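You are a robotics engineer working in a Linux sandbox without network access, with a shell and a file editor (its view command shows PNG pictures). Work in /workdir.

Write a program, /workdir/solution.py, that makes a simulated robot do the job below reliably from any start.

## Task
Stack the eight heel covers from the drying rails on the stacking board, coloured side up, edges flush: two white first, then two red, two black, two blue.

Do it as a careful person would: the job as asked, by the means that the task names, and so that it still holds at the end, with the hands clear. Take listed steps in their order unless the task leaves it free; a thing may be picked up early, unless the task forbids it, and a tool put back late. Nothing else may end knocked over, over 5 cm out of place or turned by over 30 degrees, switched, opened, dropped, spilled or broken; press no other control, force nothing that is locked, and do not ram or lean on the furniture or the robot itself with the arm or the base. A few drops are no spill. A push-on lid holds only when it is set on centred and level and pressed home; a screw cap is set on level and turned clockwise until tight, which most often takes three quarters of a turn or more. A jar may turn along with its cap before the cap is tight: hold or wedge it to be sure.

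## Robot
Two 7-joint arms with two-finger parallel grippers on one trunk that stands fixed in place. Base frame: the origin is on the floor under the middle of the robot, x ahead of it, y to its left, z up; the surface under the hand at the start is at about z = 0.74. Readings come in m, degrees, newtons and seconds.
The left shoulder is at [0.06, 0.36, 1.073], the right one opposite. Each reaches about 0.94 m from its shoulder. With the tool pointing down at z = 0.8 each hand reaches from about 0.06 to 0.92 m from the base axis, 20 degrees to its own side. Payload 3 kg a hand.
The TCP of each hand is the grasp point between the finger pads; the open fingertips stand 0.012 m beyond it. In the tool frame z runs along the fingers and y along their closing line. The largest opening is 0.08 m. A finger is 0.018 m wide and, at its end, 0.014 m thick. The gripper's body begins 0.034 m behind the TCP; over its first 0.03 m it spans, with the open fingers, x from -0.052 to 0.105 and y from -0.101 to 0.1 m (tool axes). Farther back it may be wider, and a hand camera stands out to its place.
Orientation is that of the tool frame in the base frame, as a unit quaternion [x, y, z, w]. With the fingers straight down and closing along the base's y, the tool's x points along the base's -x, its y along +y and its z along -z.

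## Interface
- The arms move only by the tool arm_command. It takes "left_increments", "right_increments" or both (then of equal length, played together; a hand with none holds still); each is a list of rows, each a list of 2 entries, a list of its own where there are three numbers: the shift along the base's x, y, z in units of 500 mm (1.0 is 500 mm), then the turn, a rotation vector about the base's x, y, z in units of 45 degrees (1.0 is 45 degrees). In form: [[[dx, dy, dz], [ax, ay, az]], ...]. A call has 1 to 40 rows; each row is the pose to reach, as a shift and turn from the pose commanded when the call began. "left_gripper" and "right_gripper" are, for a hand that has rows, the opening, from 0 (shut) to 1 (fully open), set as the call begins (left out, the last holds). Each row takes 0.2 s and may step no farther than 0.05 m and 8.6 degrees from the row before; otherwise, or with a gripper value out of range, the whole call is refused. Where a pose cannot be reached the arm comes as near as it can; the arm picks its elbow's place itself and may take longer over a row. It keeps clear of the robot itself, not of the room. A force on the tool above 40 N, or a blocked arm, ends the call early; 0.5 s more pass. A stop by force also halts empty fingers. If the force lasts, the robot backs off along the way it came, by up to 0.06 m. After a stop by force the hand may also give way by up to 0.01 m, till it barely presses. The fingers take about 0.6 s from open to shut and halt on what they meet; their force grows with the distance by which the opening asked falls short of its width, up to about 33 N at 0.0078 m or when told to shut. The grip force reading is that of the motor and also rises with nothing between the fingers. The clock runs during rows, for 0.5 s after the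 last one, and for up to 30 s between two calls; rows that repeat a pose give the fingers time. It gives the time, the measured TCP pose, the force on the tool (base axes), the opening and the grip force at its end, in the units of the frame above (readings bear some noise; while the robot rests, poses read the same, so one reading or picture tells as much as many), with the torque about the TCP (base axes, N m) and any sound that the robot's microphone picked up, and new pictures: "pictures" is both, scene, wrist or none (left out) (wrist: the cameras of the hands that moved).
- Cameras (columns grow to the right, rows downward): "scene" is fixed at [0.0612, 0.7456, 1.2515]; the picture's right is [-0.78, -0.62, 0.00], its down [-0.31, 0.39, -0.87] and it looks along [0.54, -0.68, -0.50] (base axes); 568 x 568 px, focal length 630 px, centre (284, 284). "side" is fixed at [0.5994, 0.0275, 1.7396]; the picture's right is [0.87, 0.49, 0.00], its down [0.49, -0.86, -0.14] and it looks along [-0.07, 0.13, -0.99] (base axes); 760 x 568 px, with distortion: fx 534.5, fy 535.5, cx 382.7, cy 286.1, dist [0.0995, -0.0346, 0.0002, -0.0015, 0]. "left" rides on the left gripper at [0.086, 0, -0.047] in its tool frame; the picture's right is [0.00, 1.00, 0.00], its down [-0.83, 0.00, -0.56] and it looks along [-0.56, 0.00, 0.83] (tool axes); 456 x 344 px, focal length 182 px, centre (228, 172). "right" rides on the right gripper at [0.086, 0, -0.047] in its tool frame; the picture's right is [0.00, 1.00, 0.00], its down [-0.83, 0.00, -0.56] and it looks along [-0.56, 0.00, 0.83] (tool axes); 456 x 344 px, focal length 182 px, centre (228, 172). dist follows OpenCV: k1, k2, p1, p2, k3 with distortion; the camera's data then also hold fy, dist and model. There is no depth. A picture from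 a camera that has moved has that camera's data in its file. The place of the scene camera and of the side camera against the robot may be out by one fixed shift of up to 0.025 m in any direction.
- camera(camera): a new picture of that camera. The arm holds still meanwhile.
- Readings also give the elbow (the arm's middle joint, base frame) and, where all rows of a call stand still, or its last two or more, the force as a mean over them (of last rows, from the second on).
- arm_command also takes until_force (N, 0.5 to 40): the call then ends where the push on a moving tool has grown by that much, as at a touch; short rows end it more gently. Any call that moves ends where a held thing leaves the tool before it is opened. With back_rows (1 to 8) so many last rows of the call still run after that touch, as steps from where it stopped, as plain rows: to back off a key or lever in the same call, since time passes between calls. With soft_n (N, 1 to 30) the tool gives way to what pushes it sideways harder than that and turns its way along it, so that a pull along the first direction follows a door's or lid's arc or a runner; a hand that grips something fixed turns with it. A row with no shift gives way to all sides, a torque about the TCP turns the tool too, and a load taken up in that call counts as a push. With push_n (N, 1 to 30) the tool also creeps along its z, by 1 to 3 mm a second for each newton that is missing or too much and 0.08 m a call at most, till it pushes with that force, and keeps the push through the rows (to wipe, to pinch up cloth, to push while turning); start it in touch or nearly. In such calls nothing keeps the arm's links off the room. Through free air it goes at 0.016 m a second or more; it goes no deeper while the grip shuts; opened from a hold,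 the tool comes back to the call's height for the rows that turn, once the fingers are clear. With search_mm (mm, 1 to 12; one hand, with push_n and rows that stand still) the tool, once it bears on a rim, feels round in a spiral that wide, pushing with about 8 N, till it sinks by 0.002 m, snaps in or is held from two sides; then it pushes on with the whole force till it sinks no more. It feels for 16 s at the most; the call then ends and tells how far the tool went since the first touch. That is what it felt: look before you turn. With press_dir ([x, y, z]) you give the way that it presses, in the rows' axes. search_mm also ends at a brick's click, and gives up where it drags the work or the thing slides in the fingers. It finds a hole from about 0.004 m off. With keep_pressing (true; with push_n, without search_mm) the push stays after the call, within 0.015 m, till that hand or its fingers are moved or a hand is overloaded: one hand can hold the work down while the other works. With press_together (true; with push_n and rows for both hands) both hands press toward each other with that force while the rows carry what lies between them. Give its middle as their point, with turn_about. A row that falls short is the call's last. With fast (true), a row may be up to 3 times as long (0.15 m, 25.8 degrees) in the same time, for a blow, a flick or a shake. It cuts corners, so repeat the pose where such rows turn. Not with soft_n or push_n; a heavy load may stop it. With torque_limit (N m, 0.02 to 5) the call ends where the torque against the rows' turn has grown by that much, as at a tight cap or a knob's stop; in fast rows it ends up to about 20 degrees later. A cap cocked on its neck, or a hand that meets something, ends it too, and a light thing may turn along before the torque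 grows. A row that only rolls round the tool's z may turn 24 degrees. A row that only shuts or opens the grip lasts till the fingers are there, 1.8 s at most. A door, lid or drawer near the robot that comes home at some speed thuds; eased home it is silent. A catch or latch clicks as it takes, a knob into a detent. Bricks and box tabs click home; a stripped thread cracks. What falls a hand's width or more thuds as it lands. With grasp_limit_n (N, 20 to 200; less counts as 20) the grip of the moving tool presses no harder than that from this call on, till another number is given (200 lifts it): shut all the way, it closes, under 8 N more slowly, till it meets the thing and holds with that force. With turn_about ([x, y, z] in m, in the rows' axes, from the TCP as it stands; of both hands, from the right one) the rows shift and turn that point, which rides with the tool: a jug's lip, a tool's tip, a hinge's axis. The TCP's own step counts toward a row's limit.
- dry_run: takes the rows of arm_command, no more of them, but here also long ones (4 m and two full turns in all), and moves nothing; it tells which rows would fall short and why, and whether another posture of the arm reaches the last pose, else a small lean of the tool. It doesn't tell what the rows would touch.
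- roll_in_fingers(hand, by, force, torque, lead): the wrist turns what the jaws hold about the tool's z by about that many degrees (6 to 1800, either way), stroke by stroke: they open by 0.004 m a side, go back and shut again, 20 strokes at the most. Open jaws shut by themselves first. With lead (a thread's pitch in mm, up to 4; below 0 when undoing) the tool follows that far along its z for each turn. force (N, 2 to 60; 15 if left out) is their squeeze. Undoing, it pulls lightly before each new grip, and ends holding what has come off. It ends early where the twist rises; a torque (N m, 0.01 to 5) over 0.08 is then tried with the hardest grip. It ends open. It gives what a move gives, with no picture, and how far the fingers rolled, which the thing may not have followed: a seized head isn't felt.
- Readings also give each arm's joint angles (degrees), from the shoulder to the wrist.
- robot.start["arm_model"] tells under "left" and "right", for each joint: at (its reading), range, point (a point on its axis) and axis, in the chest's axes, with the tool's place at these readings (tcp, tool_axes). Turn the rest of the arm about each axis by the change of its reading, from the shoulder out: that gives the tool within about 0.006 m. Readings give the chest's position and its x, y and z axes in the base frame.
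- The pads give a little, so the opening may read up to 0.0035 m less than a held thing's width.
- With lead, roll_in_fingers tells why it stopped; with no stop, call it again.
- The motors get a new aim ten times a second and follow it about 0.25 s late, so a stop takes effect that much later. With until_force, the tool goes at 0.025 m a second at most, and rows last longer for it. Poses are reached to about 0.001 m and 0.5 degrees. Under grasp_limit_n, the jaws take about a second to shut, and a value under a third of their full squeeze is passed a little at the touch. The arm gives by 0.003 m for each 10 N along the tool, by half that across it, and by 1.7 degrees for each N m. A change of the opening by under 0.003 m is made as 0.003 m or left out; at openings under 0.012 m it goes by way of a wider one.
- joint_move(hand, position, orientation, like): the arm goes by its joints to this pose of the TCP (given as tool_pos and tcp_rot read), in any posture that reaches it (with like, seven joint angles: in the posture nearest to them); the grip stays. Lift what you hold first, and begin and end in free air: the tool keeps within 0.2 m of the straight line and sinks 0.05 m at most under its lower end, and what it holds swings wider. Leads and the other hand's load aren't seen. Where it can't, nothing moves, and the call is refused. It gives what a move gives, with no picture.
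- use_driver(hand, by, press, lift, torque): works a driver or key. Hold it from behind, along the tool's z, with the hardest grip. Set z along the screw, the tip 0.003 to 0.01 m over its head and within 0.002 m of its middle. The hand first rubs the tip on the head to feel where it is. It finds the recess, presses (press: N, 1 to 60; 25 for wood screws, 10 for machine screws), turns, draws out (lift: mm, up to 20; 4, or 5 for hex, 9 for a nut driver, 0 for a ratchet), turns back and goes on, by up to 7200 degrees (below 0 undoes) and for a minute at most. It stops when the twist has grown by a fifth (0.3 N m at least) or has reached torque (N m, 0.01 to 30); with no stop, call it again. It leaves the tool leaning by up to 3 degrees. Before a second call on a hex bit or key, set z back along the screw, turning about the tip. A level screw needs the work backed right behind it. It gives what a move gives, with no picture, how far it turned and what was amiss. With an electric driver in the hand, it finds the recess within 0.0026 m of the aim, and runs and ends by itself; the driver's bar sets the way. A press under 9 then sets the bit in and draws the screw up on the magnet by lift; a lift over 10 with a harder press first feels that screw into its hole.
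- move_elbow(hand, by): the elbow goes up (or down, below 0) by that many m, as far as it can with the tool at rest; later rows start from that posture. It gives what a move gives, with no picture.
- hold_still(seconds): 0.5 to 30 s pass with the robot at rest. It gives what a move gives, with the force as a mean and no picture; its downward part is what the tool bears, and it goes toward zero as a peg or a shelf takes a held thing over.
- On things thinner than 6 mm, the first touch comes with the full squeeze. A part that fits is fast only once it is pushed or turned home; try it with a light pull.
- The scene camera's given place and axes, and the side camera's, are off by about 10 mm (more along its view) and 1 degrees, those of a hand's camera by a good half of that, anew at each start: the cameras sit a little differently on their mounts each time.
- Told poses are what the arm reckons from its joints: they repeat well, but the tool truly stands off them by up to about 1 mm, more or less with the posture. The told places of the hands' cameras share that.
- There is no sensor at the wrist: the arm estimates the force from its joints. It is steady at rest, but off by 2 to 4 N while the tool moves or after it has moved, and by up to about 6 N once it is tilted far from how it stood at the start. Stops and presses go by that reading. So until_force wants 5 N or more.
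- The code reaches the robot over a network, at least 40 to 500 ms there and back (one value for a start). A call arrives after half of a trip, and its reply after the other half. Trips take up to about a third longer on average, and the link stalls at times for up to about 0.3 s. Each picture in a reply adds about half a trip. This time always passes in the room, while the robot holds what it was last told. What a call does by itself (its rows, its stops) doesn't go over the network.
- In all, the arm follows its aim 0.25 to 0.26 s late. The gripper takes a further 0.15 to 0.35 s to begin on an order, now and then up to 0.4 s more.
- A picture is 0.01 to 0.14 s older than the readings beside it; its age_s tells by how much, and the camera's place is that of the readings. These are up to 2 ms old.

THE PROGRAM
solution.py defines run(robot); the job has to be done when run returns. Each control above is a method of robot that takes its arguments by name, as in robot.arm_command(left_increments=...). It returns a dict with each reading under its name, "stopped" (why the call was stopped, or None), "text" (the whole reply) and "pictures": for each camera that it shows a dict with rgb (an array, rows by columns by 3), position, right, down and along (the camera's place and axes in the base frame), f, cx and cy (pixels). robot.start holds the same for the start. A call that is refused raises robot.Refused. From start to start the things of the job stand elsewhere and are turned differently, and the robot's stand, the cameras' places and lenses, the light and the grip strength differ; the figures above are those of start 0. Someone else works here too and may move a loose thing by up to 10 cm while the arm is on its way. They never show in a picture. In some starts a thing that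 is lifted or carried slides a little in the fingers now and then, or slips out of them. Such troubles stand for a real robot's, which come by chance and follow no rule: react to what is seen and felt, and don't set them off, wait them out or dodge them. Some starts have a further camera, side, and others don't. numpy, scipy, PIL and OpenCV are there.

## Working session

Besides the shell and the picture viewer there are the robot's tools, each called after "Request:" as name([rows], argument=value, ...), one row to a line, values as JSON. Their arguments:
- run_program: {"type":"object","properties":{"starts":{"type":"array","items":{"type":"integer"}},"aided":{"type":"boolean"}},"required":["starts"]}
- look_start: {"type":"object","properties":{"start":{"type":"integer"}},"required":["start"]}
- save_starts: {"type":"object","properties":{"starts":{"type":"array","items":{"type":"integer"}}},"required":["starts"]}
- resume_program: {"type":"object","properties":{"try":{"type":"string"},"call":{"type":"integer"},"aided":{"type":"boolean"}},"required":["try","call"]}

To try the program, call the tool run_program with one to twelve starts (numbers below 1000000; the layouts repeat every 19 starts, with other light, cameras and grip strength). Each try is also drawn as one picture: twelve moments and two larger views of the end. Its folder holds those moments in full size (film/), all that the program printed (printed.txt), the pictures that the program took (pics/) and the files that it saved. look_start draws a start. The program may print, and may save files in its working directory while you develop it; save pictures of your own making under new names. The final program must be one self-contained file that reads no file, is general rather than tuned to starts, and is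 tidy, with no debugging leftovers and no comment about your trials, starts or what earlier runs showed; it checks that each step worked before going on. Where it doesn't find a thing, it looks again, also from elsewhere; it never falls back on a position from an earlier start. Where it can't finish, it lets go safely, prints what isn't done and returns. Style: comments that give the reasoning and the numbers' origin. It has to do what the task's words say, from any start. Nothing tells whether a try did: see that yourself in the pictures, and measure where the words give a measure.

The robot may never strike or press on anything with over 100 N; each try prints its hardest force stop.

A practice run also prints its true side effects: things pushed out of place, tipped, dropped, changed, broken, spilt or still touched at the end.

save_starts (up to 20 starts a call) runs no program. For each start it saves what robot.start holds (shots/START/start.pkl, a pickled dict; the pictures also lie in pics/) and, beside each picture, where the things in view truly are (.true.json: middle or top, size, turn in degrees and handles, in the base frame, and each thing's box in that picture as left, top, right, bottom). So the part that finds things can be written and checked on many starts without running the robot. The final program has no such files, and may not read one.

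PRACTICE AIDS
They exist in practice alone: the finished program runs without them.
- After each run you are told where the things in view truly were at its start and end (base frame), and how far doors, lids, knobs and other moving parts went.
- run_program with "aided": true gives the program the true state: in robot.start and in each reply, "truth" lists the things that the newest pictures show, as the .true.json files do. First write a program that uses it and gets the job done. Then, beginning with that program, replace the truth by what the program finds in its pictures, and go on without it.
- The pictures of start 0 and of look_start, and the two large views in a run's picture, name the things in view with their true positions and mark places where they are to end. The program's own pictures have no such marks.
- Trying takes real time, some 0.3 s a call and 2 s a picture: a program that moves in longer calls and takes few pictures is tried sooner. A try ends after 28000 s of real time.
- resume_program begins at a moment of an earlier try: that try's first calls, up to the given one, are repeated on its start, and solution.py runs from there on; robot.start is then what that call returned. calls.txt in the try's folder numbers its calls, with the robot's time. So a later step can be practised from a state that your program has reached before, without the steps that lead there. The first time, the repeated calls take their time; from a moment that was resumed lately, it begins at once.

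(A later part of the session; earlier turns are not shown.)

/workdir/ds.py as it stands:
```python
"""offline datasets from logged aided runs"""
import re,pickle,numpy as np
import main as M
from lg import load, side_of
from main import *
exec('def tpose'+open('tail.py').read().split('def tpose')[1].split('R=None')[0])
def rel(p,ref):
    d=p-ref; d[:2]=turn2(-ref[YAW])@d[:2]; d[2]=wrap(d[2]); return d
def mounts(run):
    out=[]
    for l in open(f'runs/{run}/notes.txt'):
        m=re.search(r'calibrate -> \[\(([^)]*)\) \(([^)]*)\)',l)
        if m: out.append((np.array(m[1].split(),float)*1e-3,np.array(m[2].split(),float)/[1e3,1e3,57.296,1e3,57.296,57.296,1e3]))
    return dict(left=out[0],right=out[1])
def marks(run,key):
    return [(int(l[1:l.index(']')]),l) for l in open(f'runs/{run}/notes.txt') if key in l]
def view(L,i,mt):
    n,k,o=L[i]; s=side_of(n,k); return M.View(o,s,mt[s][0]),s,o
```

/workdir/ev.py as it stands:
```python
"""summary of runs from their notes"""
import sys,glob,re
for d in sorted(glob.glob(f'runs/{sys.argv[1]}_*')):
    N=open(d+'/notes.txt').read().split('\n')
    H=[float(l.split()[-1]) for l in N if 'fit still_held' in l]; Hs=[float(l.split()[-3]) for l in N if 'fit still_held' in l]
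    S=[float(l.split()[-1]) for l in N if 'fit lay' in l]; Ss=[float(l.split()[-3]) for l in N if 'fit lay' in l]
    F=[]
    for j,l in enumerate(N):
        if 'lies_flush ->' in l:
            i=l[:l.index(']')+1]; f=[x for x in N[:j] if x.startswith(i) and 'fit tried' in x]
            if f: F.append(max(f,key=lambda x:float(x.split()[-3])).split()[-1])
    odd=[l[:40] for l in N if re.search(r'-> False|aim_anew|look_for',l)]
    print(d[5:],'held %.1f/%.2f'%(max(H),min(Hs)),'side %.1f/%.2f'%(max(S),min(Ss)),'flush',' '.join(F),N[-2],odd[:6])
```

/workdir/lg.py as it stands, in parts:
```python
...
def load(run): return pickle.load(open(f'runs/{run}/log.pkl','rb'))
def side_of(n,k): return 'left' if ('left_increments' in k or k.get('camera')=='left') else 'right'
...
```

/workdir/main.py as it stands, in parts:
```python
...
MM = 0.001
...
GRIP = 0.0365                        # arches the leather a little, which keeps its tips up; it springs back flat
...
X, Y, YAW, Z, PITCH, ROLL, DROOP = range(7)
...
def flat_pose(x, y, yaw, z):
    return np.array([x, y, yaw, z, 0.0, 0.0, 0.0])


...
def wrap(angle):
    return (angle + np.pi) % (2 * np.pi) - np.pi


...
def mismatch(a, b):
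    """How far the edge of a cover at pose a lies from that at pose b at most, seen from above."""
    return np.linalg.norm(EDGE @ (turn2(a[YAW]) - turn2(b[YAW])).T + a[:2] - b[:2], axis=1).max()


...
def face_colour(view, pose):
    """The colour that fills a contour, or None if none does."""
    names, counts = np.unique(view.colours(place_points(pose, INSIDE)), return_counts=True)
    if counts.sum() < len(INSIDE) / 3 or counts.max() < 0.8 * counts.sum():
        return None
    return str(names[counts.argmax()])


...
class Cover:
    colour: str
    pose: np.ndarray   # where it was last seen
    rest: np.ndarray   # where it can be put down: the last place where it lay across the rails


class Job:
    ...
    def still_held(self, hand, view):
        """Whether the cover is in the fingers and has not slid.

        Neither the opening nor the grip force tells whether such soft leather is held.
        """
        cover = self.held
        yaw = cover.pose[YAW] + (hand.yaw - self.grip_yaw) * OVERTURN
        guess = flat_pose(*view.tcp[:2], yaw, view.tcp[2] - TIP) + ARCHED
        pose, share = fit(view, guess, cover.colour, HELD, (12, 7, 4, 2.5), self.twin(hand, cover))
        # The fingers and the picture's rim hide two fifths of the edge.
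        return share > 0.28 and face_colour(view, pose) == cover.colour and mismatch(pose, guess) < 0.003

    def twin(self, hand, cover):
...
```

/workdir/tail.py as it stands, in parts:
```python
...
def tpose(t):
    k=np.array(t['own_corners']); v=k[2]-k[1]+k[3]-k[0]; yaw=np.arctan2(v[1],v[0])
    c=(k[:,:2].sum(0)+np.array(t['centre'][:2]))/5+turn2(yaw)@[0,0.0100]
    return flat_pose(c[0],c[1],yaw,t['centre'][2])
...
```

```bash
cd /workdir && cat > t10.py <<'E'
from ds import *
A=[]
def tcp(o,s):
    y=(Rot.from_quat(o[s+'_tcp_rot'])*Rot.from_quat([0,1,0,0]).inv()).as_rotvec()[2]
    return flat_pose(*o[s+'_tool_pos'][:2],y,0)
def near(o,xy): return max([tpose(t) for t in o['truth'] if t['name']=='heel cover' and np.linalg.norm(np.array(t['centre'][:2])-xy)<0.02],key=lambda p:p[Z])
def r3(t,c):
    d=rel(t,c); return [d[0]*1e3,d[1]*1e3,np.degrees(wrap(2*d[2])/2)]
for run in ['013_start102','013_start103','013_start105','013_start106']:
    L=load(run); mt=mounts(run)
    for i,l in marks(run,'fit lay'):
        n,k,o=L[i+3]; s=side_of(n,k)
        if not (k.get(s+'_gripper',0)>0.6 and o[s+'_tool_pos'][2]<0.778) or ('102' in run and i>145): continue
        g=max(j for j in range(i) if abs(L[j][1].get(s+'_gripper',0)-GRIP/.08)<1e-6)
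        lo=max(j for j in range(g) if L[j][2]['pictures']); f=next(j for j in range(i+4,i+9) if L[j][2]['pictures'])
        tp=tcp(L[g][2],s); tl=tcp(o,s); c0=near(L[lo][2],tp[:2]); c1=near(L[f][2],tl[:2])
        A.append([int(run[-3:]),s=='left',*r3(tp,c0),*r3(tl,c1),*r3(c1,mt[s][1]),np.degrees(wrap(tl[YAW]-tp[YAW]))])
A=np.array(A); np.set_printoptions(precision=1,suppress=True,linewidth=170)
print(A)
print('pick',A[:,2:5].mean(0),A[:,2:5].std(0),'lay',A[:,5:8].mean(0),A[:,5:8].std(0),'diff sd',(A[:,5:8]-A[:,2:5]).std(0))
E
python t10.py
```

```text
[[102.    0.    0.4   0.7   0.3   0.6   0.8  -0.7  -0.7  -0.    0.7  -3. ]
 [102.    1.    0.8   0.9  -0.    1.1   1.4   0.   -1.    0.6   0.2  -0.9]
 [102.    1.    0.5   0.6  -0.5   1.    1.   -0.2  -0.1   0.2   0.5  -0.7]
 [102.    0.    0.4   1.2  -0.4   0.7   1.4  -0.6  -1.1  -0.    0.7  -2.2]
 [102.    0.    0.2   1.3  -0.1   0.5   1.6  -0.7  -0.5  -0.    0.7  -2.6]
 [102.    1.    1.6   1.4  -0.2   1.4   1.1  -0.5  -1.1  -0.    0.8   0. ]
 [103.    0.   -0.3   0.7  -0.1  -0.1  -0.5  -1.6   0.2   1.5   0.   50.2]
 [103.    1.   -0.1   0.8   0.1   0.3  -0.8  -0.9  -0.3   2.9  -0.5  50.5]
 [103.    1.   -0.3   0.9   0.2   0.3  -0.9  -0.8  -0.5   3.   -0.9  49.9]
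 [103.    0.   -0.5   0.4  -0.2  -0.6  -0.8  -1.1   0.8   3.4  -0.6  50.1]
 [103.    0.   -0.1   0.5  -0.3  -0.2  -0.4  -1.8  -0.4   2.6   0.3  50.4]
 [103.    1.    0.6   1.3   0.3   1.   -0.9  -1.1  -0.8   3.4  -0.2  44.4]
 [103.    1.    0.1   1.5   0.2   0.4  -0.6  -1.3  -0.5   2.8  -0.3  50.1]
 [103.    0.   -0.6   0.8   0.   -0.3  -0.8  -1.8   0.3   3.1  -0.2  49.5]
 [105.    0.    1.5   0.7   0.2   1.1  -0.1   1.3  -1.    1.    0.2 -47.6]
 [105.    1.    0.2  -0.3  -0.   -0.1   0.3   1.5   0.3   0.1   0.2 -47. ]
 [105.    1.    0.4   0.4   0.1  -0.3   0.3   1.3   0.3   0.1   0.2 -46.2]
 [105.    0.    1.6   0.6   0.    1.    0.1   1.4  -0.3   2.    0.2 -47.6]
 [105.    0.    0.7   0.1  -0.2   0.4   0.3   1.5  -0.6   2.   -0.  -49.5]
 [105.    1.    0.3  -0.1  -0.5   0.1   0.6   1.    0.1   0.2   0.4 -44.6]
 [105.    1.    0.3   0.3  -0.4  -0.1   0.3   1.7   0.    0.1  -0.3 -46.3]
 [105.    0.    1.4   0.2  -0.2   1.1   0.3   1.2  -0.6   1.5   0.5 -48.7]
 [106.    0.   -0.   -1.   -0.3  -0.2   1.4  -0.6  -0.3  -2.    0.4   3.7]
 [106.    1.    0.2   0.7   0.5   0.    1.2   0.1   0.3  -1.6  -0.1   3.6]
 [106.    1.    0.1   1.5   0.7   0.3   1.6   0.    0.   -2.3   0.3   3.6]
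 [106.    0.   -0.1  -0.4  -0.1   0.1   1.4  -0.   -0.7  -3.6  -0.2   3.3]
 [106.    0.   -0.1  -0.2  -0.3  -0.2   1.5  -0.1  -0.5  -3.2   0.1   3.8]
 [106.    1.    0.1   1.4   0.5   0.3   1.3   0.1  -0.1  -1.9  -0.1   3.6]
 [106.    0.    0.3  -0.7  -0.1   0.    1.3   0.1  -0.4  -3.   -0.2   3.4]]
pick [ 0.3  0.6 -0. ] [0.6 0.7 0.3] lay [ 0.3  0.5 -0.1] [0.5 0.9 1.1] diff sd [0.3 1.2 1.1]
```

```bash
cd /workdir && python - <<'E'
s=open('main.py').read()
def rep(a,b):
    global s
    assert s.count(a)==1,(s.count(a),a); s=s.replace(a,b)
rep('''        return share > 0.28 and face_colour(view, pose) == cover.colour and mismatch(pose, guess) < 0.003
''','''        if share < 0.28 or face_colour(view, pose) != cover.colour:
            return False
        if mismatch(pose, guess) > cover.slack:
            cover.slack += 0.5 * MM  # what comes back at every pick is no slide but the way this piece bends
            return False
        return True
''')
rep('''    rest: np.ndarray   # where it can be put down: the last place where it lay across the rails
''','''    rest: np.ndarray   # where it can be put down: the last place where it lay across the rails
    slack: float = 3 * MM  # how far off it may seem to sit in the fingers; well held, it reads up to 2.5 mm
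''')
open('main.py','w').write(s)
E
cat main.py tail.py > solution.py && python -c "import solution"; sed -i "s/f=\[x for x in N\[:j\] if x.startswith(i) and 'fit tried' in x\]/f=[x for x in N[:j] if x.startswith(i) and 'fit lies_flush' in x]/" ev.py
```

```text
(no output)
```

Request:
run_program(starts=[304,305,306,307,308,309,310,311,312,313])

```text
start 304: the program ran to its end; ended at 665 s after 203 calls; force stops 0; side effects: none; picture: runs/016_start304/film.png
truly, at the start (base frame, m): heel cover middle [0.545, 0.394, 0.77], its own corners [[0.514, 0.417, 0.771], [0.488, 0.371, 0.77], [0.602, 0.371, 0.77], [0.576, 0.417, 0.771]], 100% lying open; heel cover middle [0.545, -0.058, 0.77], its own corners [[0.514, -0.035, 0.771], [0.488, -0.081, 0.77], [0.602, -0.081, 0.77], [0.576, -0.035, 0.771]], 100% lying open; heel cover middle [0.545, 0.472, 0.77], its own corners [[0.514, 0.495, 0.771], [0.488, 0.449, 0.77], [0.602, 0.449, 0.77], [0.576, 0.495, 0.771]], 100% lying open; heel cover middle [0.545, -0.214, 0.77], its own corners [[0.514, -0.191, 0.771], [0.488, -0.237, 0.77], [0.602, -0.237, 0.77], [0.576, -0.191, 0.771]], 100% lying open; heel cover middle [0.545, 0.238, 0.77], its own corners [[0.514, 0.261, 0.771], [0.488, 0.215, 0.77], [0.602, 0.215, 0.77], [0.576, 0.261, 0.771]], 100% lying open; heel cover middle [0.545, -0.136, 0.77], its own corners [[0.514, -0.113, 0.771], [0.488, -0.159, 0.77], [0.602, -0.159, 0.77], [0.576, -0.113, 0.771]], 100% lying open; heel cover middle [0.545, 0.316, 0.77], its own corners [[0.514, 0.339, 0.771], [0.488, 0.293, 0.77], [0.602, 0.293, 0.77], [0.576, 0.339, 0.771]], 100% lying open; heel cover middle [0.545, -0.292, 0.77], its own corners [[0.514, -0.269, 0.771], [0.488, -0.315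, 0.77], [0.602, -0.315, 0.77], [0.576, -0.269, 0.771]], 100% lying open; stacking board middle [0.527, 0.102, 0.747], turned 84.0 degrees; silver trim plate middle [0.365, 0.84, 0.744], turned -112.0 degrees
truly, at the end (base frame, m): heel cover middle [0.527, 0.106, 0.757], its own corners [[0.556, 0.08, 0.756], [0.587, 0.122, 0.756], [0.473, 0.135, 0.756], [0.494, 0.087, 0.757]], 100% lying open; heel cover middle [0.526, 0.104, 0.756], its own corners [[0.555, 0.079, 0.756], [0.585, 0.122, 0.756], [0.471, 0.132, 0.755], [0.494, 0.085, 0.756]], 100% lying open; heel cover middle [0.527, 0.106, 0.758], its own corners [[0.556, 0.08, 0.758], [0.587, 0.122, 0.757], [0.473, 0.135, 0.757], [0.494, 0.086, 0.758]], 100% lying open; heel cover middle [0.528, 0.104, 0.759], its own corners [[0.557, 0.078, 0.758], [0.587, 0.121, 0.759], [0.473, 0.132, 0.759], [0.495, 0.084, 0.758]], 100% lying open; heel cover middle [0.527, 0.105, 0.761], its own corners [[0.555, 0.08, 0.761], [0.586, 0.122, 0.76], [0.472, 0.134, 0.76], [0.494, 0.086, 0.761]], 100% lying open; heel cover middle [0.528, 0.104, 0.76], its own corners [[0.556, 0.079, 0.76], [0.587, 0.122, 0.759], [0.473, 0.132, 0.759], [0.495, 0.084, 0.76]], 100% lying open; heel cover middle [0.527, 0.105, 0.762], its own corners [[0.555, 0.08, 0.762], [0.586, 0.122, 0.762], [0.472, 0.134, 0.762], [0.494, 0.086, 0.762]], 100% lying open; heel cover middle [0.527, 0.103, 0.763], its own corners [[0.556, 0.078, 0.763], [0.586, 0.12, 0.763], [0.472, 0.132, 0.763], [0.494, 0.084, 0.763]], 100% lying open; stacking board middle [0.527, 0.102, 0.747], turned 84.0 degrees
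All eight covers are stacked.

start 305: the program ran to its end; ended at 293 s after 118 calls; force stops 0; side effects: none; picture: runs/016_start305/film.png
truly, at the start (base frame, m): heel cover middle [0.495, 0.344, 0.77], its own corners [[0.464, 0.367, 0.771], [0.438, 0.321, 0.77], [0.552, 0.321, 0.77], [0.526, 0.367, 0.771]], 100% lying open; heel cover middle [0.495, -0.108, 0.77], its own corners [[0.464, -0.085, 0.771], [0.438, -0.131, 0.77], [0.552, -0.131, 0.77], [0.526, -0.085, 0.771]], 100% lying open; heel cover middle [0.495, 0.422, 0.77], its own corners [[0.464, 0.445, 0.771], [0.438, 0.399, 0.77], [0.552, 0.399, 0.77], [0.526, 0.445, 0.771]], 100% lying open; heel cover middle [0.495, -0.264, 0.77], its own corners [[0.464, -0.241, 0.771], [0.438, -0.287, 0.77], [0.552, -0.287, 0.77], [0.526, -0.241, 0.771]], 100% lying open; heel cover middle [0.495, 0.188, 0.77], its own corners [[0.464, 0.211, 0.771], [0.438, 0.165, 0.77], [0.552, 0.165, 0.77], [0.526, 0.211, 0.771]], 100% lying open; heel cover middle [0.495, -0.186, 0.77], its own corners [[0.464, -0.163, 0.771], [0.438, -0.209, 0.77], [0.552, -0.209, 0.77], [0.526, -0.163, 0.771]], 100% lying open; heel cover middle [0.495, 0.266, 0.77], its own corners [[0.464, 0.289, 0.771], [0.438, 0.243, 0.77], [0.552, 0.243, 0.77], [0.526, 0.289, 0.771]], 100% lying open; heel cover middle [0.495, -0.342, 0.77], its own corners [[0.464, -0.319, 0.771], [0.438, -0.365, 0.77], [0.552, -0.365, 0.77], [0.526, -0.319, 0.771]], 100% lying open; stacking board middle [0.541, 0.048, 0.747], turned -68.0 degrees
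truly, at the end (base frame, m): heel cover middle [0.543, 0.046, 0.757], its own corners [[0.506, 0.055, 0.756], [0.498, 0.003, 0.756], [0.604, 0.045, 0.756], [0.563, 0.078, 0.756]], 100% lying open; heel cover middle [0.543, 0.046, 0.756], its own corners [[0.506, 0.055, 0.756], [0.498, 0.004, 0.756], [0.605, 0.045, 0.756], [0.564, 0.078, 0.756]], 100% lying open; heel cover middle [0.543, 0.045, 0.758], its own corners [[0.506, 0.055, 0.757], [0.498, 0.003, 0.757], [0.604, 0.044, 0.757], [0.563, 0.077, 0.757]], 100% lying open; heel cover middle [0.542, 0.046, 0.759], its own corners [[0.505, 0.055, 0.758], [0.497, 0.003, 0.758], [0.604, 0.045, 0.758], [0.563, 0.078, 0.758]], 100% lying open; heel cover middle [0.543, 0.045, 0.761], its own corners [[0.505, 0.054, 0.761], [0.498, 0.002, 0.76], [0.604, 0.044, 0.761], [0.563, 0.077, 0.761]], 100% lying open; heel cover middle [0.543, 0.045, 0.76], its own corners [[0.505, 0.055, 0.76], [0.498, 0.003, 0.759], [0.604, 0.045, 0.759], [0.563, 0.078, 0.76]], 100% lying open; heel cover middle [0.543, 0.045, 0.762], its own corners [[0.505, 0.054, 0.762], [0.498, 0.002, 0.762], [0.604, 0.045, 0.762], [0.563, 0.077, 0.762]], 100% lying open; heel cover middle [0.543, 0.045, 0.763], its own corners [[0.506, 0.055, 0.763], [0.498, 0.003, 0.763], [0.604, 0.045, 0.763], [0.563, 0.078, 0.763]], 100% lying open; stacking board middle [0.541, 0.048, 0.747], turned -68.0 degrees
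All eight covers are stacked.

start 306: the program ran to its end; ended at 299 s after 117 calls; force stops 0; side effects: none; picture: runs/016_start306/film.png
truly, at the start (base frame, m): heel cover middle [0.645, 0.294, 0.77], its own corners [[0.614, 0.317, 0.771], [0.588, 0.271, 0.77], [0.702, 0.271, 0.77], [0.676, 0.317, 0.771]], 100% lying open; heel cover middle [0.645, -0.158, 0.77], its own corners [[0.614, -0.135, 0.771], [0.588, -0.181, 0.77], [0.702, -0.181, 0.77], [0.676, -0.135, 0.771]], 100% lying open; heel cover middle [0.645, 0.372, 0.77], its own corners [[0.614, 0.395, 0.771], [0.588, 0.349, 0.77], [0.702, 0.349, 0.77], [0.676, 0.395, 0.771]], 100% lying open; heel cover middle [0.645, -0.314, 0.77], its own corners [[0.614, -0.291, 0.771], [0.588, -0.337, 0.77], [0.702, -0.337, 0.77], [0.676, -0.291, 0.771]], 100% lying open; heel cover middle [0.645, 0.138, 0.77], its own corners [[0.614, 0.161, 0.771], [0.588, 0.115, 0.77], [0.702, 0.115, 0.77], [0.676, 0.161, 0.771]], 100% lying open; heel cover middle [0.645, -0.236, 0.77], its own corners [[0.614, -0.213, 0.771], [0.588, -0.259, 0.77], [0.702, -0.259, 0.77], [0.676, -0.213, 0.771]], 100% lying open; heel cover middle [0.645, 0.216, 0.77], its own corners [[0.614, 0.239, 0.771], [0.588, 0.193, 0.77], [0.702, 0.193, 0.77], [0.676, 0.239, 0.771]], 100% lying open; heel cover middle [0.645, -0.392, 0.77], its own corners [[0.614, -0.369, 0.771], [0.588, -0.415, 0.77], [0.702, -0.415, 0.77], [0.676, -0.369, 0.771]], 100% lying open; stacking board middle [0.588, -0.006, 0.747], turned -102.0 degrees
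truly, at the end (base frame, m): heel cover middle [0.588, -0.009, 0.757], its own corners [[0.562, 0.02, 0.756], [0.527, -0.019, 0.756], [0.639, -0.043, 0.756], [0.623, 0.007, 0.756]], 100% lying open; heel cover middle [0.589, -0.009, 0.756], its own corners [[0.563, 0.019, 0.756], [0.528, -0.019, 0.756], [0.64, -0.044, 0.756], [0.624, 0.006, 0.756]], 100% lying open; heel cover middle [0.588, -0.009, 0.758], its own corners [[0.563, 0.019, 0.757], [0.528, -0.02, 0.757], [0.639, -0.044, 0.757], [0.623, 0.006, 0.757]], 100% lying open; heel cover middle [0.589, -0.009, 0.759], its own corners [[0.563, 0.02, 0.758], [0.528, -0.019, 0.758], [0.639, -0.044, 0.758], [0.624, 0.006, 0.758]], 100% lying open; heel cover middle [0.588, -0.009, 0.761], its own corners [[0.563, 0.02, 0.761], [0.527, -0.019, 0.76], [0.639, -0.043, 0.761], [0.623, 0.007, 0.761]], 100% lying open; heel cover middle [0.588, -0.009, 0.76], its own corners [[0.563, 0.02, 0.759], [0.527, -0.019, 0.759], [0.639, -0.044, 0.76], [0.623, 0.007, 0.76]], 100% lying open; heel cover middle [0.588, -0.009, 0.762], its own corners [[0.563, 0.019, 0.762], [0.527, -0.02, 0.761], [0.639, -0.044, 0.762], [0.623, 0.006, 0.762]], 100% lying open; heel cover middle [0.588, -0.01, 0.763], its own corners [[0.563, 0.019, 0.763], [0.527, -0.02, 0.763], [0.639, -0.044, 0.763], [0.623, 0.006, 0.763]], 100% lying open; stacking board middle [0.589, -0.006, 0.747], turned -102.0 degrees
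All eight covers are stacked.

start 307: the program ran to its end; ended at 307 s after 117 calls; force stops 0; side effects: none; picture: runs/016_start307/film.png
truly, at the start (base frame, m): heel cover middle [0.595, 0.295, 0.77], its own corners [[0.564, 0.317, 0.771], [0.538, 0.272, 0.77], [0.652, 0.272, 0.77], [0.626, 0.317, 0.771]], 100% lying open; heel cover middle [0.595, -0.157, 0.77], its own corners [[0.564, -0.135, 0.771], [0.538, -0.18, 0.77], [0.652, -0.18, 0.77], [0.626, -0.135, 0.771]], 100% lying open; heel cover middle [0.595, 0.373, 0.77], its own corners [[0.564, 0.395, 0.771], [0.538, 0.35, 0.77], [0.652, 0.35, 0.77], [0.626, 0.395, 0.771]], 100% lying open; heel cover middle [0.595, -0.313, 0.77], its own corners [[0.564, -0.291, 0.771], [0.538, -0.336, 0.77], [0.652, -0.336, 0.77], [0.626, -0.291, 0.771]], 100% lying open; heel cover middle [0.595, 0.139, 0.77], its own corners [[0.564, 0.161, 0.771], [0.538, 0.116, 0.77], [0.652, 0.116, 0.77], [0.626, 0.161, 0.771]], 100% lying open; heel cover middle [0.595, -0.235, 0.77], its own corners [[0.564, -0.213, 0.771], [0.538, -0.258, 0.77], [0.652, -0.258, 0.77], [0.626, -0.213, 0.771]], 100% lying open; heel cover middle [0.595, 0.217, 0.77], its own corners [[0.564, 0.239, 0.771], [0.538, 0.194, 0.77], [0.652, 0.194, 0.77], [0.626, 0.239, 0.771]], 100% lying open; heel cover middle [0.595, -0.391, 0.77], its own corners [[0.564, -0.369, 0.771], [0.538, -0.414, 0.77], [0.652, -0.414, 0.77], [0.626, -0.369, 0.771]], 100% lying open; stacking board middle [0.652, 0.006, 0.747], turned -60.0 degrees
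truly, at the end (base frame, m): heel cover middle [0.653, 0.004, 0.757], its own corners [[0.615, 0.008, 0.756], [0.615, -0.044, 0.757], [0.714, 0.013, 0.756], [0.669, 0.039, 0.756]], 100% lying open; heel cover middle [0.653, 0.003, 0.756], its own corners [[0.615, 0.007, 0.756], [0.615, -0.046, 0.756], [0.714, 0.011, 0.756], [0.669, 0.038, 0.756]], 100% lying open; heel cover middle [0.653, 0.004, 0.758], its own corners [[0.615, 0.008, 0.757], [0.615, -0.044, 0.757], [0.714, 0.013, 0.757], [0.668, 0.039, 0.757]], 100% lying open; heel cover middle [0.653, 0.003, 0.759], its own corners [[0.615, 0.007, 0.758], [0.615, -0.046, 0.758], [0.714, 0.012, 0.758], [0.669, 0.038, 0.759]], 100% lying open; heel cover middle [0.653, 0.004, 0.761], its own corners [[0.615, 0.008, 0.761], [0.614, -0.045, 0.761], [0.714, 0.012, 0.761], [0.668, 0.038, 0.761]], 100% lying open; heel cover middle [0.653, 0.003, 0.76], its own corners [[0.615, 0.007, 0.76], [0.615, -0.046, 0.759], [0.714, 0.012, 0.759], [0.669, 0.038, 0.76]], 100% lying open; heel cover middle [0.653, 0.004, 0.762], its own corners [[0.615, 0.008, 0.762], [0.615, -0.045, 0.762], [0.714, 0.013, 0.762], [0.669, 0.039, 0.762]], 100% lying open; heel cover middle [0.653, 0.002, 0.763], its own corners [[0.615, 0.006, 0.763], [0.615, -0.046, 0.763], [0.714, 0.011, 0.763], [0.669, 0.037, 0.763]], 100% lying open; stacking board middle [0.652, 0.006, 0.747], turned -60.0 degrees
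All eight covers are stacked.

start 308: the program ran to its end; ended at 574 s after 181 calls; force stops 0; side effects: none; picture: runs/016_start308/film.png
truly, at the start (base frame, m): heel cover middle [0.545, 0.394, 0.77], its own corners [[0.514, 0.417, 0.771], [0.488, 0.371, 0.77], [0.602, 0.371, 0.77], [0.576, 0.417, 0.771]], 100% lying open; heel cover middle [0.545, -0.058, 0.77], its own corners [[0.514, -0.035, 0.771], [0.488, -0.081, 0.77], [0.602, -0.081, 0.77], [0.576, -0.035, 0.771]], 100% lying open; heel cover middle [0.545, 0.472, 0.77], its own corners [[0.514, 0.495, 0.771], [0.488, 0.449, 0.77], [0.602, 0.449, 0.77], [0.576, 0.495, 0.771]], 100% lying open; heel cover middle [0.545, -0.214, 0.77], its own corners [[0.514, -0.191, 0.771], [0.488, -0.237, 0.77], [0.602, -0.237, 0.77], [0.576, -0.191, 0.771]], 100% lying open; heel cover middle [0.545, 0.238, 0.77], its own corners [[0.514, 0.261, 0.771], [0.488, 0.215, 0.77], [0.602, 0.215, 0.77], [0.576, 0.261, 0.771]], 100% lying open; heel cover middle [0.545, -0.136, 0.77], its own corners [[0.514, -0.113, 0.771], [0.488, -0.159, 0.77], [0.602, -0.159, 0.77], [0.576, -0.113, 0.771]], 100% lying open; heel cover middle [0.545, 0.316, 0.77], its own corners [[0.514, 0.339, 0.771], [0.488, 0.293, 0.77], [0.602, 0.293, 0.77], [0.576, 0.339, 0.771]], 100% lying open; heel cover middle [0.545, -0.292, 0.77], its own corners [[0.514, -0.269, 0.771], [0.488, -0.315, 0.77], [0.602, -0.315, 0.77], [0.576, -0.269, 0.771]], 100% lying open; stacking board middle [0.595, 0.106, 0.747], turned 130.0 degrees
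truly, at the end (base frame, m): heel cover middle [0.594, 0.109, 0.757], its own corners [[0.632, 0.111, 0.756], [0.623, 0.163, 0.757], [0.535, 0.09, 0.756], [0.584, 0.072, 0.757]], 100% lying open; heel cover middle [0.594, 0.107, 0.756], its own corners [[0.633, 0.11, 0.756], [0.623, 0.162, 0.756], [0.536, 0.088, 0.756], [0.585, 0.07, 0.756]], 100% lying open; heel cover middle [0.594, 0.108, 0.758], its own corners [[0.632, 0.111, 0.757], [0.623, 0.163, 0.758], [0.535, 0.089, 0.757], [0.585, 0.071, 0.757]], 100% lying open; heel cover middle [0.595, 0.108, 0.759], its own corners [[0.633, 0.11, 0.758], [0.624, 0.162, 0.759], [0.536, 0.089, 0.759], [0.585, 0.071, 0.758]], 100% lying open; heel cover middle [0.594, 0.108, 0.761], its own corners [[0.632, 0.111, 0.761], [0.623, 0.162, 0.761], [0.536, 0.089, 0.761], [0.585, 0.071, 0.761]], 100% lying open; heel cover middle [0.595, 0.107, 0.76], its own corners [[0.633, 0.11, 0.76], [0.624, 0.161, 0.759], [0.536, 0.088, 0.759], [0.585, 0.07, 0.76]], 100% lying open; heel cover middle [0.594, 0.108, 0.762], its own corners [[0.632, 0.11, 0.762], [0.624, 0.162, 0.762], [0.535, 0.09, 0.762], [0.584, 0.071, 0.762]], 100% lying open; heel cover middle [0.595, 0.108, 0.763], its own corners [[0.633, 0.11, 0.763], [0.624, 0.162, 0.763], [0.536, 0.089, 0.763], [0.585, 0.071, 0.763]], 100% lying open; stacking board middle [0.595, 0.106, 0.747], turned 130.0 degrees; silver trim plate middle [0.365, 0.84, 0.744], turned -112.0 degrees
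All eight covers are stacked.

start 309: the program ran to its end; ended at 310 s after 126 calls; force stops 0; side effects: none; picture: runs/016_start309/film.png
truly, at the start (base frame, m): heel cover middle [0.595, 0.295, 0.77], its own corners [[0.564, 0.317, 0.771], [0.538, 0.272, 0.77], [0.652, 0.272, 0.77], [0.626, 0.317, 0.771]], 100% lying open; heel cover middle [0.595, -0.157, 0.77], its own corners [[0.564, -0.135, 0.771], [0.538, -0.18, 0.77], [0.652, -0.18, 0.77], [0.626, -0.135, 0.771]], 100% lying open; heel cover middle [0.595, 0.373, 0.77], its own corners [[0.564, 0.395, 0.771], [0.538, 0.35, 0.77], [0.652, 0.35, 0.77], [0.626, 0.395, 0.771]], 100% lying open; heel cover middle [0.595, -0.313, 0.77], its own corners [[0.564, -0.291, 0.771], [0.538, -0.336, 0.77], [0.652, -0.336, 0.77], [0.626, -0.291, 0.771]], 100% lying open; heel cover middle [0.595, 0.139, 0.77], its own corners [[0.564, 0.161, 0.771], [0.538, 0.116, 0.77], [0.652, 0.116, 0.77], [0.626, 0.161, 0.771]], 100% lying open; heel cover middle [0.595, -0.235, 0.77], its own corners [[0.564, -0.213, 0.771], [0.538, -0.258, 0.77], [0.652, -0.258, 0.77], [0.626, -0.213, 0.771]], 100% lying open; heel cover middle [0.595, 0.217, 0.77], its own corners [[0.564, 0.239, 0.771], [0.538, 0.194, 0.77], [0.652, 0.194, 0.77], [0.626, 0.239, 0.771]], 100% lying open; heel cover middle [0.595, -0.391, 0.77], its own corners [[0.564, -0.369, 0.771], [0.538, -0.414, 0.77], [0.652, -0.414, 0.77], [0.626, -0.369, 0.771]], 100% lying open; stacking board middle [0.55, -0.025, 0.747], turned -66.0 degrees
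truly, at the end (base frame, m): heel cover middle [0.552, -0.026, 0.757], its own corners [[0.514, -0.018, 0.756], [0.508, -0.07, 0.756], [0.613, -0.025, 0.757], [0.571, 0.007, 0.756]], 100% lying open; heel cover middle [0.552, -0.027, 0.756], its own corners [[0.514, -0.019, 0.756], [0.508, -0.071, 0.756], [0.613, -0.026, 0.756], [0.571, 0.006, 0.756]], 100% lying open; heel cover middle [0.551, -0.027, 0.758], its own corners [[0.514, -0.018, 0.757], [0.508, -0.07, 0.757], [0.613, -0.025, 0.757], [0.571, 0.006, 0.758]], 100% lying open; heel cover middle [0.552, -0.028, 0.759], its own corners [[0.514, -0.02, 0.759], [0.508, -0.072, 0.758], [0.613, -0.026, 0.758], [0.571, 0.005, 0.759]], 100% lying open; heel cover middle [0.551, -0.028, 0.761], its own corners [[0.514, -0.02, 0.761], [0.508, -0.072, 0.76], [0.613, -0.025, 0.76], [0.57, 0.006, 0.761]], 100% lying open; heel cover middle [0.551, -0.028, 0.76], its own corners [[0.514, -0.02, 0.76], [0.508, -0.072, 0.759], [0.613, -0.027, 0.759], [0.571, 0.005, 0.76]], 100% lying open; heel cover middle [0.552, -0.027, 0.762], its own corners [[0.514, -0.019, 0.762], [0.509, -0.071, 0.762], [0.614, -0.025, 0.762], [0.571, 0.006, 0.762]], 100% lying open; heel cover middle [0.551, -0.028, 0.763], its own corners [[0.514, -0.02, 0.763], [0.508, -0.072, 0.763], [0.613, -0.027, 0.763], [0.571, 0.004, 0.763]], 100% lying open; stacking board middle [0.55, -0.025, 0.747], turned -66.0 degrees; silver trim plate middle [0.415, 0.74, 0.744], turned -112.0 degrees; white block heel middle [0.349, 0.81, 0.762], turned -98.0 degrees; white block heel middle [0.264, 0.81, 0.762], turned -65.0 degrees
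All eight covers are stacked.

start 310: the program ran to its end; ended at 580 s after 181 calls; force stops 0; side effects: none; picture: runs/016_start310/film.png
truly, at the start (base frame, m): heel cover middle [0.645, 0.394, 0.77], its own corners [[0.614, 0.417, 0.771], [0.588, 0.371, 0.77], [0.702, 0.371, 0.77], [0.676, 0.417, 0.771]], 100% lying open; heel cover middle [0.645, -0.058, 0.77], its own corners [[0.614, -0.035, 0.771], [0.588, -0.081, 0.77], [0.702, -0.081, 0.77], [0.676, -0.035, 0.771]], 100% lying open; heel cover middle [0.645, 0.472, 0.77], its own corners [[0.614, 0.495, 0.771], [0.588, 0.449, 0.77], [0.702, 0.449, 0.77], [0.676, 0.495, 0.771]], 100% lying open; heel cover middle [0.645, -0.214, 0.77], its own corners [[0.614, -0.191, 0.771], [0.588, -0.237, 0.77], [0.702, -0.237, 0.77], [0.676, -0.191, 0.771]], 100% lying open; heel cover middle [0.645, 0.238, 0.77], its own corners [[0.614, 0.261, 0.771], [0.588, 0.215, 0.77], [0.702, 0.215, 0.77], [0.676, 0.261, 0.771]], 100% lying open; heel cover middle [0.645, -0.136, 0.77], its own corners [[0.614, -0.113, 0.771], [0.588, -0.159, 0.77], [0.702, -0.159, 0.77], [0.676, -0.113, 0.771]], 100% lying open; heel cover middle [0.645, 0.316, 0.77], its own corners [[0.614, 0.339, 0.771], [0.588, 0.293, 0.77], [0.702, 0.293, 0.77], [0.676, 0.339, 0.771]], 100% lying open; heel cover middle [0.645, -0.292, 0.77], its own corners [[0.614, -0.269, 0.771], [0.588, -0.315, 0.77], [0.702, -0.315, 0.77], [0.676, -0.269, 0.771]], 100% lying open; stacking board middle [0.675, 0.062, 0.747], turned 78.0 degrees
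truly, at the end (base frame, m): heel cover middle [0.675, 0.066, 0.757], its own corners [[0.701, 0.038, 0.757], [0.736, 0.077, 0.757], [0.624, 0.1, 0.756], [0.641, 0.05, 0.757]], 100% lying open; heel cover middle [0.676, 0.064, 0.756], its own corners [[0.702, 0.036, 0.756], [0.737, 0.076, 0.756], [0.624, 0.098, 0.756], [0.641, 0.048, 0.756]], 100% lying open; heel cover middle [0.676, 0.066, 0.758], its own corners [[0.702, 0.038, 0.757], [0.737, 0.077, 0.757], [0.624, 0.1, 0.758], [0.641, 0.05, 0.758]], 100% lying open; heel cover middle [0.675, 0.065, 0.759], its own corners [[0.701, 0.036, 0.758], [0.736, 0.076, 0.758], [0.624, 0.098, 0.759], [0.641, 0.048, 0.759]], 100% lying open; heel cover middle [0.676, 0.066, 0.761], its own corners [[0.702, 0.038, 0.761], [0.737, 0.077, 0.761], [0.624, 0.1, 0.761], [0.641, 0.05, 0.761]], 100% lying open; heel cover middle [0.675, 0.064, 0.76], its own corners [[0.701, 0.036, 0.76], [0.736, 0.076, 0.759], [0.623, 0.098, 0.759], [0.64, 0.048, 0.76]], 100% lying open; heel cover middle [0.676, 0.066, 0.762], its own corners [[0.701, 0.038, 0.762], [0.736, 0.077, 0.762], [0.624, 0.1, 0.762], [0.641, 0.05, 0.762]], 100% lying open; heel cover middle [0.675, 0.064, 0.763], its own corners [[0.702, 0.036, 0.763], [0.736, 0.076, 0.763], [0.623, 0.097, 0.763], [0.641, 0.048, 0.763]], 100% lying open; stacking board middle [0.675, 0.062, 0.747], turned 78.0 degrees; silver trim plate middle [0.465, 0.84, 0.744], turned -112.0 degrees
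All eight covers are stacked.

start 311: the program ran to its end; ended at 520 s after 183 calls; force stops 0; side effects: none; picture: runs/016_start311/film.png
truly, at the start (base frame, m): heel cover middle [0.695, 0.294, 0.77], its own corners [[0.664, 0.317, 0.771], [0.638, 0.271, 0.77], [0.752, 0.271, 0.77], [0.726, 0.317, 0.771]], 100% lying open; heel cover middle [0.695, -0.158, 0.77], its own corners [[0.664, -0.135, 0.771], [0.638, -0.181, 0.77], [0.752, -0.181, 0.77], [0.726, -0.135, 0.771]], 100% lying open; heel cover middle [0.695, 0.372, 0.77], its own corners [[0.664, 0.395, 0.771], [0.638, 0.349, 0.77], [0.752, 0.349, 0.77], [0.726, 0.395, 0.771]], 100% lying open; heel cover middle [0.695, -0.314, 0.77], its own corners [[0.664, -0.291, 0.771], [0.638, -0.337, 0.77], [0.752, -0.337, 0.77], [0.726, -0.291, 0.771]], 100% lying open; heel cover middle [0.695, 0.138, 0.77], its own corners [[0.664, 0.161, 0.771], [0.638, 0.115, 0.77], [0.752, 0.115, 0.77], [0.726, 0.161, 0.771]], 100% lying open; heel cover middle [0.695, -0.236, 0.77], its own corners [[0.664, -0.213, 0.771], [0.638, -0.259, 0.77], [0.752, -0.259, 0.77], [0.726, -0.213, 0.771]], 100% lying open; heel cover middle [0.695, 0.216, 0.77], its own corners [[0.664, 0.239, 0.771], [0.638, 0.193, 0.77], [0.752, 0.193, 0.77], [0.726, 0.239, 0.771]], 100% lying open; heel cover middle [0.695, -0.392, 0.77], its own corners [[0.664, -0.369, 0.771], [0.638, -0.415, 0.77], [0.752, -0.415, 0.77], [0.726, -0.369, 0.771]], 100% lying open; stacking board middle [0.69, -0.042, 0.747], turned 88.0 degrees
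truly, at the end (base frame, m): heel cover middle [0.69, -0.039, 0.757], its own corners [[0.72, -0.062, 0.757], [0.748, -0.017, 0.756], [0.633, -0.014, 0.756], [0.658, -0.06, 0.757]], 100% lying open; heel cover middle [0.69, -0.039, 0.756], its own corners [[0.72, -0.062, 0.756], [0.748, -0.017, 0.756], [0.633, -0.014, 0.756], [0.658, -0.06, 0.756]], 100% lying open; heel cover middle [0.69, -0.038, 0.758], its own corners [[0.72, -0.062, 0.758], [0.748, -0.017, 0.757], [0.633, -0.013, 0.757], [0.658, -0.06, 0.758]], 100% lying open; heel cover middle [0.691, -0.038, 0.759], its own corners [[0.721, -0.062, 0.759], [0.749, -0.017, 0.758], [0.634, -0.013, 0.759], [0.659, -0.06, 0.759]], 100% lying open; heel cover middle [0.689, -0.038, 0.761], its own corners [[0.719, -0.062, 0.761], [0.747, -0.017, 0.761], [0.633, -0.014, 0.761], [0.658, -0.06, 0.761]], 100% lying open; heel cover middle [0.69, -0.038, 0.76], its own corners [[0.721, -0.061, 0.76], [0.748, -0.016, 0.759], [0.633, -0.014, 0.76], [0.659, -0.06, 0.76]], 100% lying open; heel cover middle [0.69, -0.039, 0.762], its own corners [[0.72, -0.062, 0.762], [0.748, -0.017, 0.762], [0.634, -0.014, 0.762], [0.658, -0.06, 0.762]], 100% lying open; heel cover middle [0.69, -0.038, 0.763], its own corners [[0.72, -0.061, 0.763], [0.748, -0.016, 0.763], [0.633, -0.013, 0.763], [0.659, -0.059, 0.763]], 100% lying open; stacking board middle [0.69, -0.042, 0.747], turned 88.0 degrees
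All eight covers are stacked.

start 312: the program ran to its end; ended at 359 s after 117 calls; force stops 0; side effects: none; picture: runs/016_start312/film.png
truly, at the start (base frame, m): heel cover middle [0.545, 0.294, 0.77], its own corners [[0.514, 0.317, 0.771], [0.488, 0.271, 0.77], [0.602, 0.271, 0.77], [0.576, 0.317, 0.771]], 100% lying open; heel cover middle [0.545, -0.158, 0.77], its own corners [[0.514, -0.135, 0.771], [0.488, -0.181, 0.77], [0.602, -0.181, 0.77], [0.576, -0.135, 0.771]], 100% lying open; heel cover middle [0.545, 0.372, 0.77], its own corners [[0.514, 0.395, 0.771], [0.488, 0.349, 0.77], [0.602, 0.349, 0.77], [0.576, 0.395, 0.771]], 100% lying open; heel cover middle [0.545, -0.314, 0.77], its own corners [[0.514, -0.291, 0.771], [0.488, -0.337, 0.77], [0.602, -0.337, 0.77], [0.576, -0.291, 0.771]], 100% lying open; heel cover middle [0.545, 0.138, 0.77], its own corners [[0.514, 0.161, 0.771], [0.488, 0.115, 0.77], [0.602, 0.115, 0.77], [0.576, 0.161, 0.771]], 100% lying open; heel cover middle [0.545, -0.236, 0.77], its own corners [[0.514, -0.213, 0.771], [0.488, -0.259, 0.77], [0.602, -0.259, 0.77], [0.576, -0.213, 0.771]], 100% lying open; heel cover middle [0.545, 0.216, 0.77], its own corners [[0.514, 0.239, 0.771], [0.488, 0.193, 0.77], [0.602, 0.193, 0.77], [0.576, 0.239, 0.771]], 100% lying open; heel cover middle [0.545, -0.392, 0.77], its own corners [[0.514, -0.369, 0.771], [0.488, -0.415, 0.77], [0.602, -0.415, 0.77], [0.576, -0.369, 0.771]], 100% lying open; stacking board middle [0.429, -0.007, 0.747], turned -38.0 degrees
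truly, at the end (base frame, m): heel cover middle [0.43, -0.007, 0.757], its own corners [[0.394, -0.018, 0.756], [0.413, -0.066, 0.756], [0.484, 0.024, 0.757], [0.432, 0.031, 0.756]], 100% lying open; heel cover middle [0.431, -0.007, 0.756], its own corners [[0.394, -0.018, 0.756], [0.414, -0.067, 0.756], [0.485, 0.023, 0.756], [0.433, 0.031, 0.756]], 100% lying open; heel cover middle [0.43, -0.007, 0.758], its own corners [[0.393, -0.017, 0.757], [0.412, -0.066, 0.757], [0.484, 0.023, 0.757], [0.432, 0.031, 0.758]], 100% lying open; heel cover middle [0.432, -0.008, 0.759], its own corners [[0.395, -0.018, 0.759], [0.414, -0.067, 0.758], [0.485, 0.023, 0.758], [0.433, 0.031, 0.759]], 100% lying open; heel cover middle [0.43, -0.008, 0.761], its own corners [[0.393, -0.018, 0.761], [0.412, -0.067, 0.761], [0.484, 0.022, 0.761], [0.432, 0.03, 0.761]], 100% lying open; heel cover middle [0.431, -0.008, 0.76], its own corners [[0.395, -0.018, 0.76], [0.414, -0.067, 0.759], [0.485, 0.022, 0.759], [0.433, 0.03, 0.76]], 100% lying open; heel cover middle [0.43, -0.008, 0.762], its own corners [[0.393, -0.018, 0.762], [0.413, -0.067, 0.762], [0.484, 0.023, 0.762], [0.432, 0.03, 0.762]], 100% lying open; heel cover middle [0.431, -0.009, 0.763], its own corners [[0.394, -0.019, 0.763], [0.413, -0.068, 0.763], [0.484, 0.022, 0.763], [0.432, 0.029, 0.763]], 100% lying open; stacking board middle [0.429, -0.007, 0.747], turned -38.0 degrees; silver trim plate middle [0.365, 0.74, 0.744], turned -112.0 degrees; white block heel middle [0.3, 0.81, 0.762], turned -98.0 degrees
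All eight covers are stacked.

start 313: the program ran to its end; ended at 531 s after 182 calls; force stops 0; side effects: none; picture: runs/016_start313/film.png
truly, at the start (base frame, m): heel cover middle [0.495, 0.294, 0.77], its own corners [[0.464, 0.317, 0.771], [0.438, 0.271, 0.77], [0.552, 0.271, 0.77], [0.526, 0.317, 0.771]], 100% lying open; heel cover middle [0.495, -0.158, 0.77], its own corners [[0.464, -0.135, 0.771], [0.438, -0.181, 0.77], [0.552, -0.181, 0.77], [0.526, -0.135, 0.771]], 100% lying open; heel cover middle [0.495, 0.372, 0.77], its own corners [[0.464, 0.395, 0.771], [0.438, 0.349, 0.77], [0.552, 0.349, 0.77], [0.526, 0.395, 0.771]], 100% lying open; heel cover middle [0.495, -0.314, 0.77], its own corners [[0.464, -0.291, 0.771], [0.438, -0.337, 0.77], [0.552, -0.337, 0.77], [0.526, -0.291, 0.771]], 100% lying open; heel cover middle [0.495, 0.138, 0.77], its own corners [[0.464, 0.161, 0.771], [0.438, 0.115, 0.77], [0.552, 0.115, 0.77], [0.526, 0.161, 0.771]], 100% lying open; heel cover middle [0.495, -0.236, 0.77], its own corners [[0.464, -0.213, 0.771], [0.438, -0.259, 0.77], [0.552, -0.259, 0.77], [0.526, -0.213, 0.771]], 100% lying open; heel cover middle [0.495, 0.216, 0.77], its own corners [[0.464, 0.239, 0.771], [0.438, 0.193, 0.77], [0.552, 0.193, 0.77], [0.526, 0.239, 0.771]], 100% lying open; heel cover middle [0.495, -0.392, 0.77], its own corners [[0.464, -0.369, 0.771], [0.438, -0.415, 0.77], [0.552, -0.415, 0.77], [0.526, -0.369, 0.771]], 100% lying open; stacking board middle [0.541, -0.029, 0.747], turned 96.0 degrees
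truly, at the end (base frame, m): heel cover middle [0.541, -0.025, 0.757], its own corners [[0.574, -0.045, 0.757], [0.596, 0.003, 0.756], [0.482, -0.008, 0.756], [0.512, -0.051, 0.757]], 100% lying open; heel cover middle [0.541, -0.025, 0.756], its own corners [[0.574, -0.044, 0.756], [0.595, 0.004, 0.756], [0.481, -0.009, 0.756], [0.513, -0.051, 0.756]], 100% lying open; heel cover middle [0.541, -0.025, 0.758], its own corners [[0.574, -0.045, 0.758], [0.596, 0.003, 0.757], [0.482, -0.008, 0.757], [0.512, -0.051, 0.758]], 100% lying open; heel cover middle [0.541, -0.025, 0.759], its own corners [[0.574, -0.044, 0.759], [0.595, 0.004, 0.758], [0.481, -0.008, 0.758], [0.513, -0.051, 0.759]], 100% lying open; heel cover middle [0.541, -0.025, 0.761], its own corners [[0.574, -0.045, 0.761], [0.595, 0.003, 0.761], [0.481, -0.008, 0.761], [0.512, -0.051, 0.761]], 100% lying open; heel cover middle [0.541, -0.025, 0.76], its own corners [[0.574, -0.044, 0.76], [0.595, 0.004, 0.76], [0.481, -0.008, 0.759], [0.512, -0.051, 0.76]], 100% lying open; heel cover middle [0.54, -0.025, 0.762], its own corners [[0.573, -0.045, 0.762], [0.595, 0.003, 0.762], [0.481, -0.008, 0.762], [0.512, -0.051, 0.762]], 100% lying open; heel cover middle [0.541, -0.025, 0.763], its own corners [[0.574, -0.044, 0.763], [0.595, 0.005, 0.763], [0.482, -0.008, 0.763], [0.513, -0.05, 0.763]], 100% lying open; stacking board middle [0.541, -0.029, 0.747], turned 96.0 degrees
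All eight covers are stacked.
```

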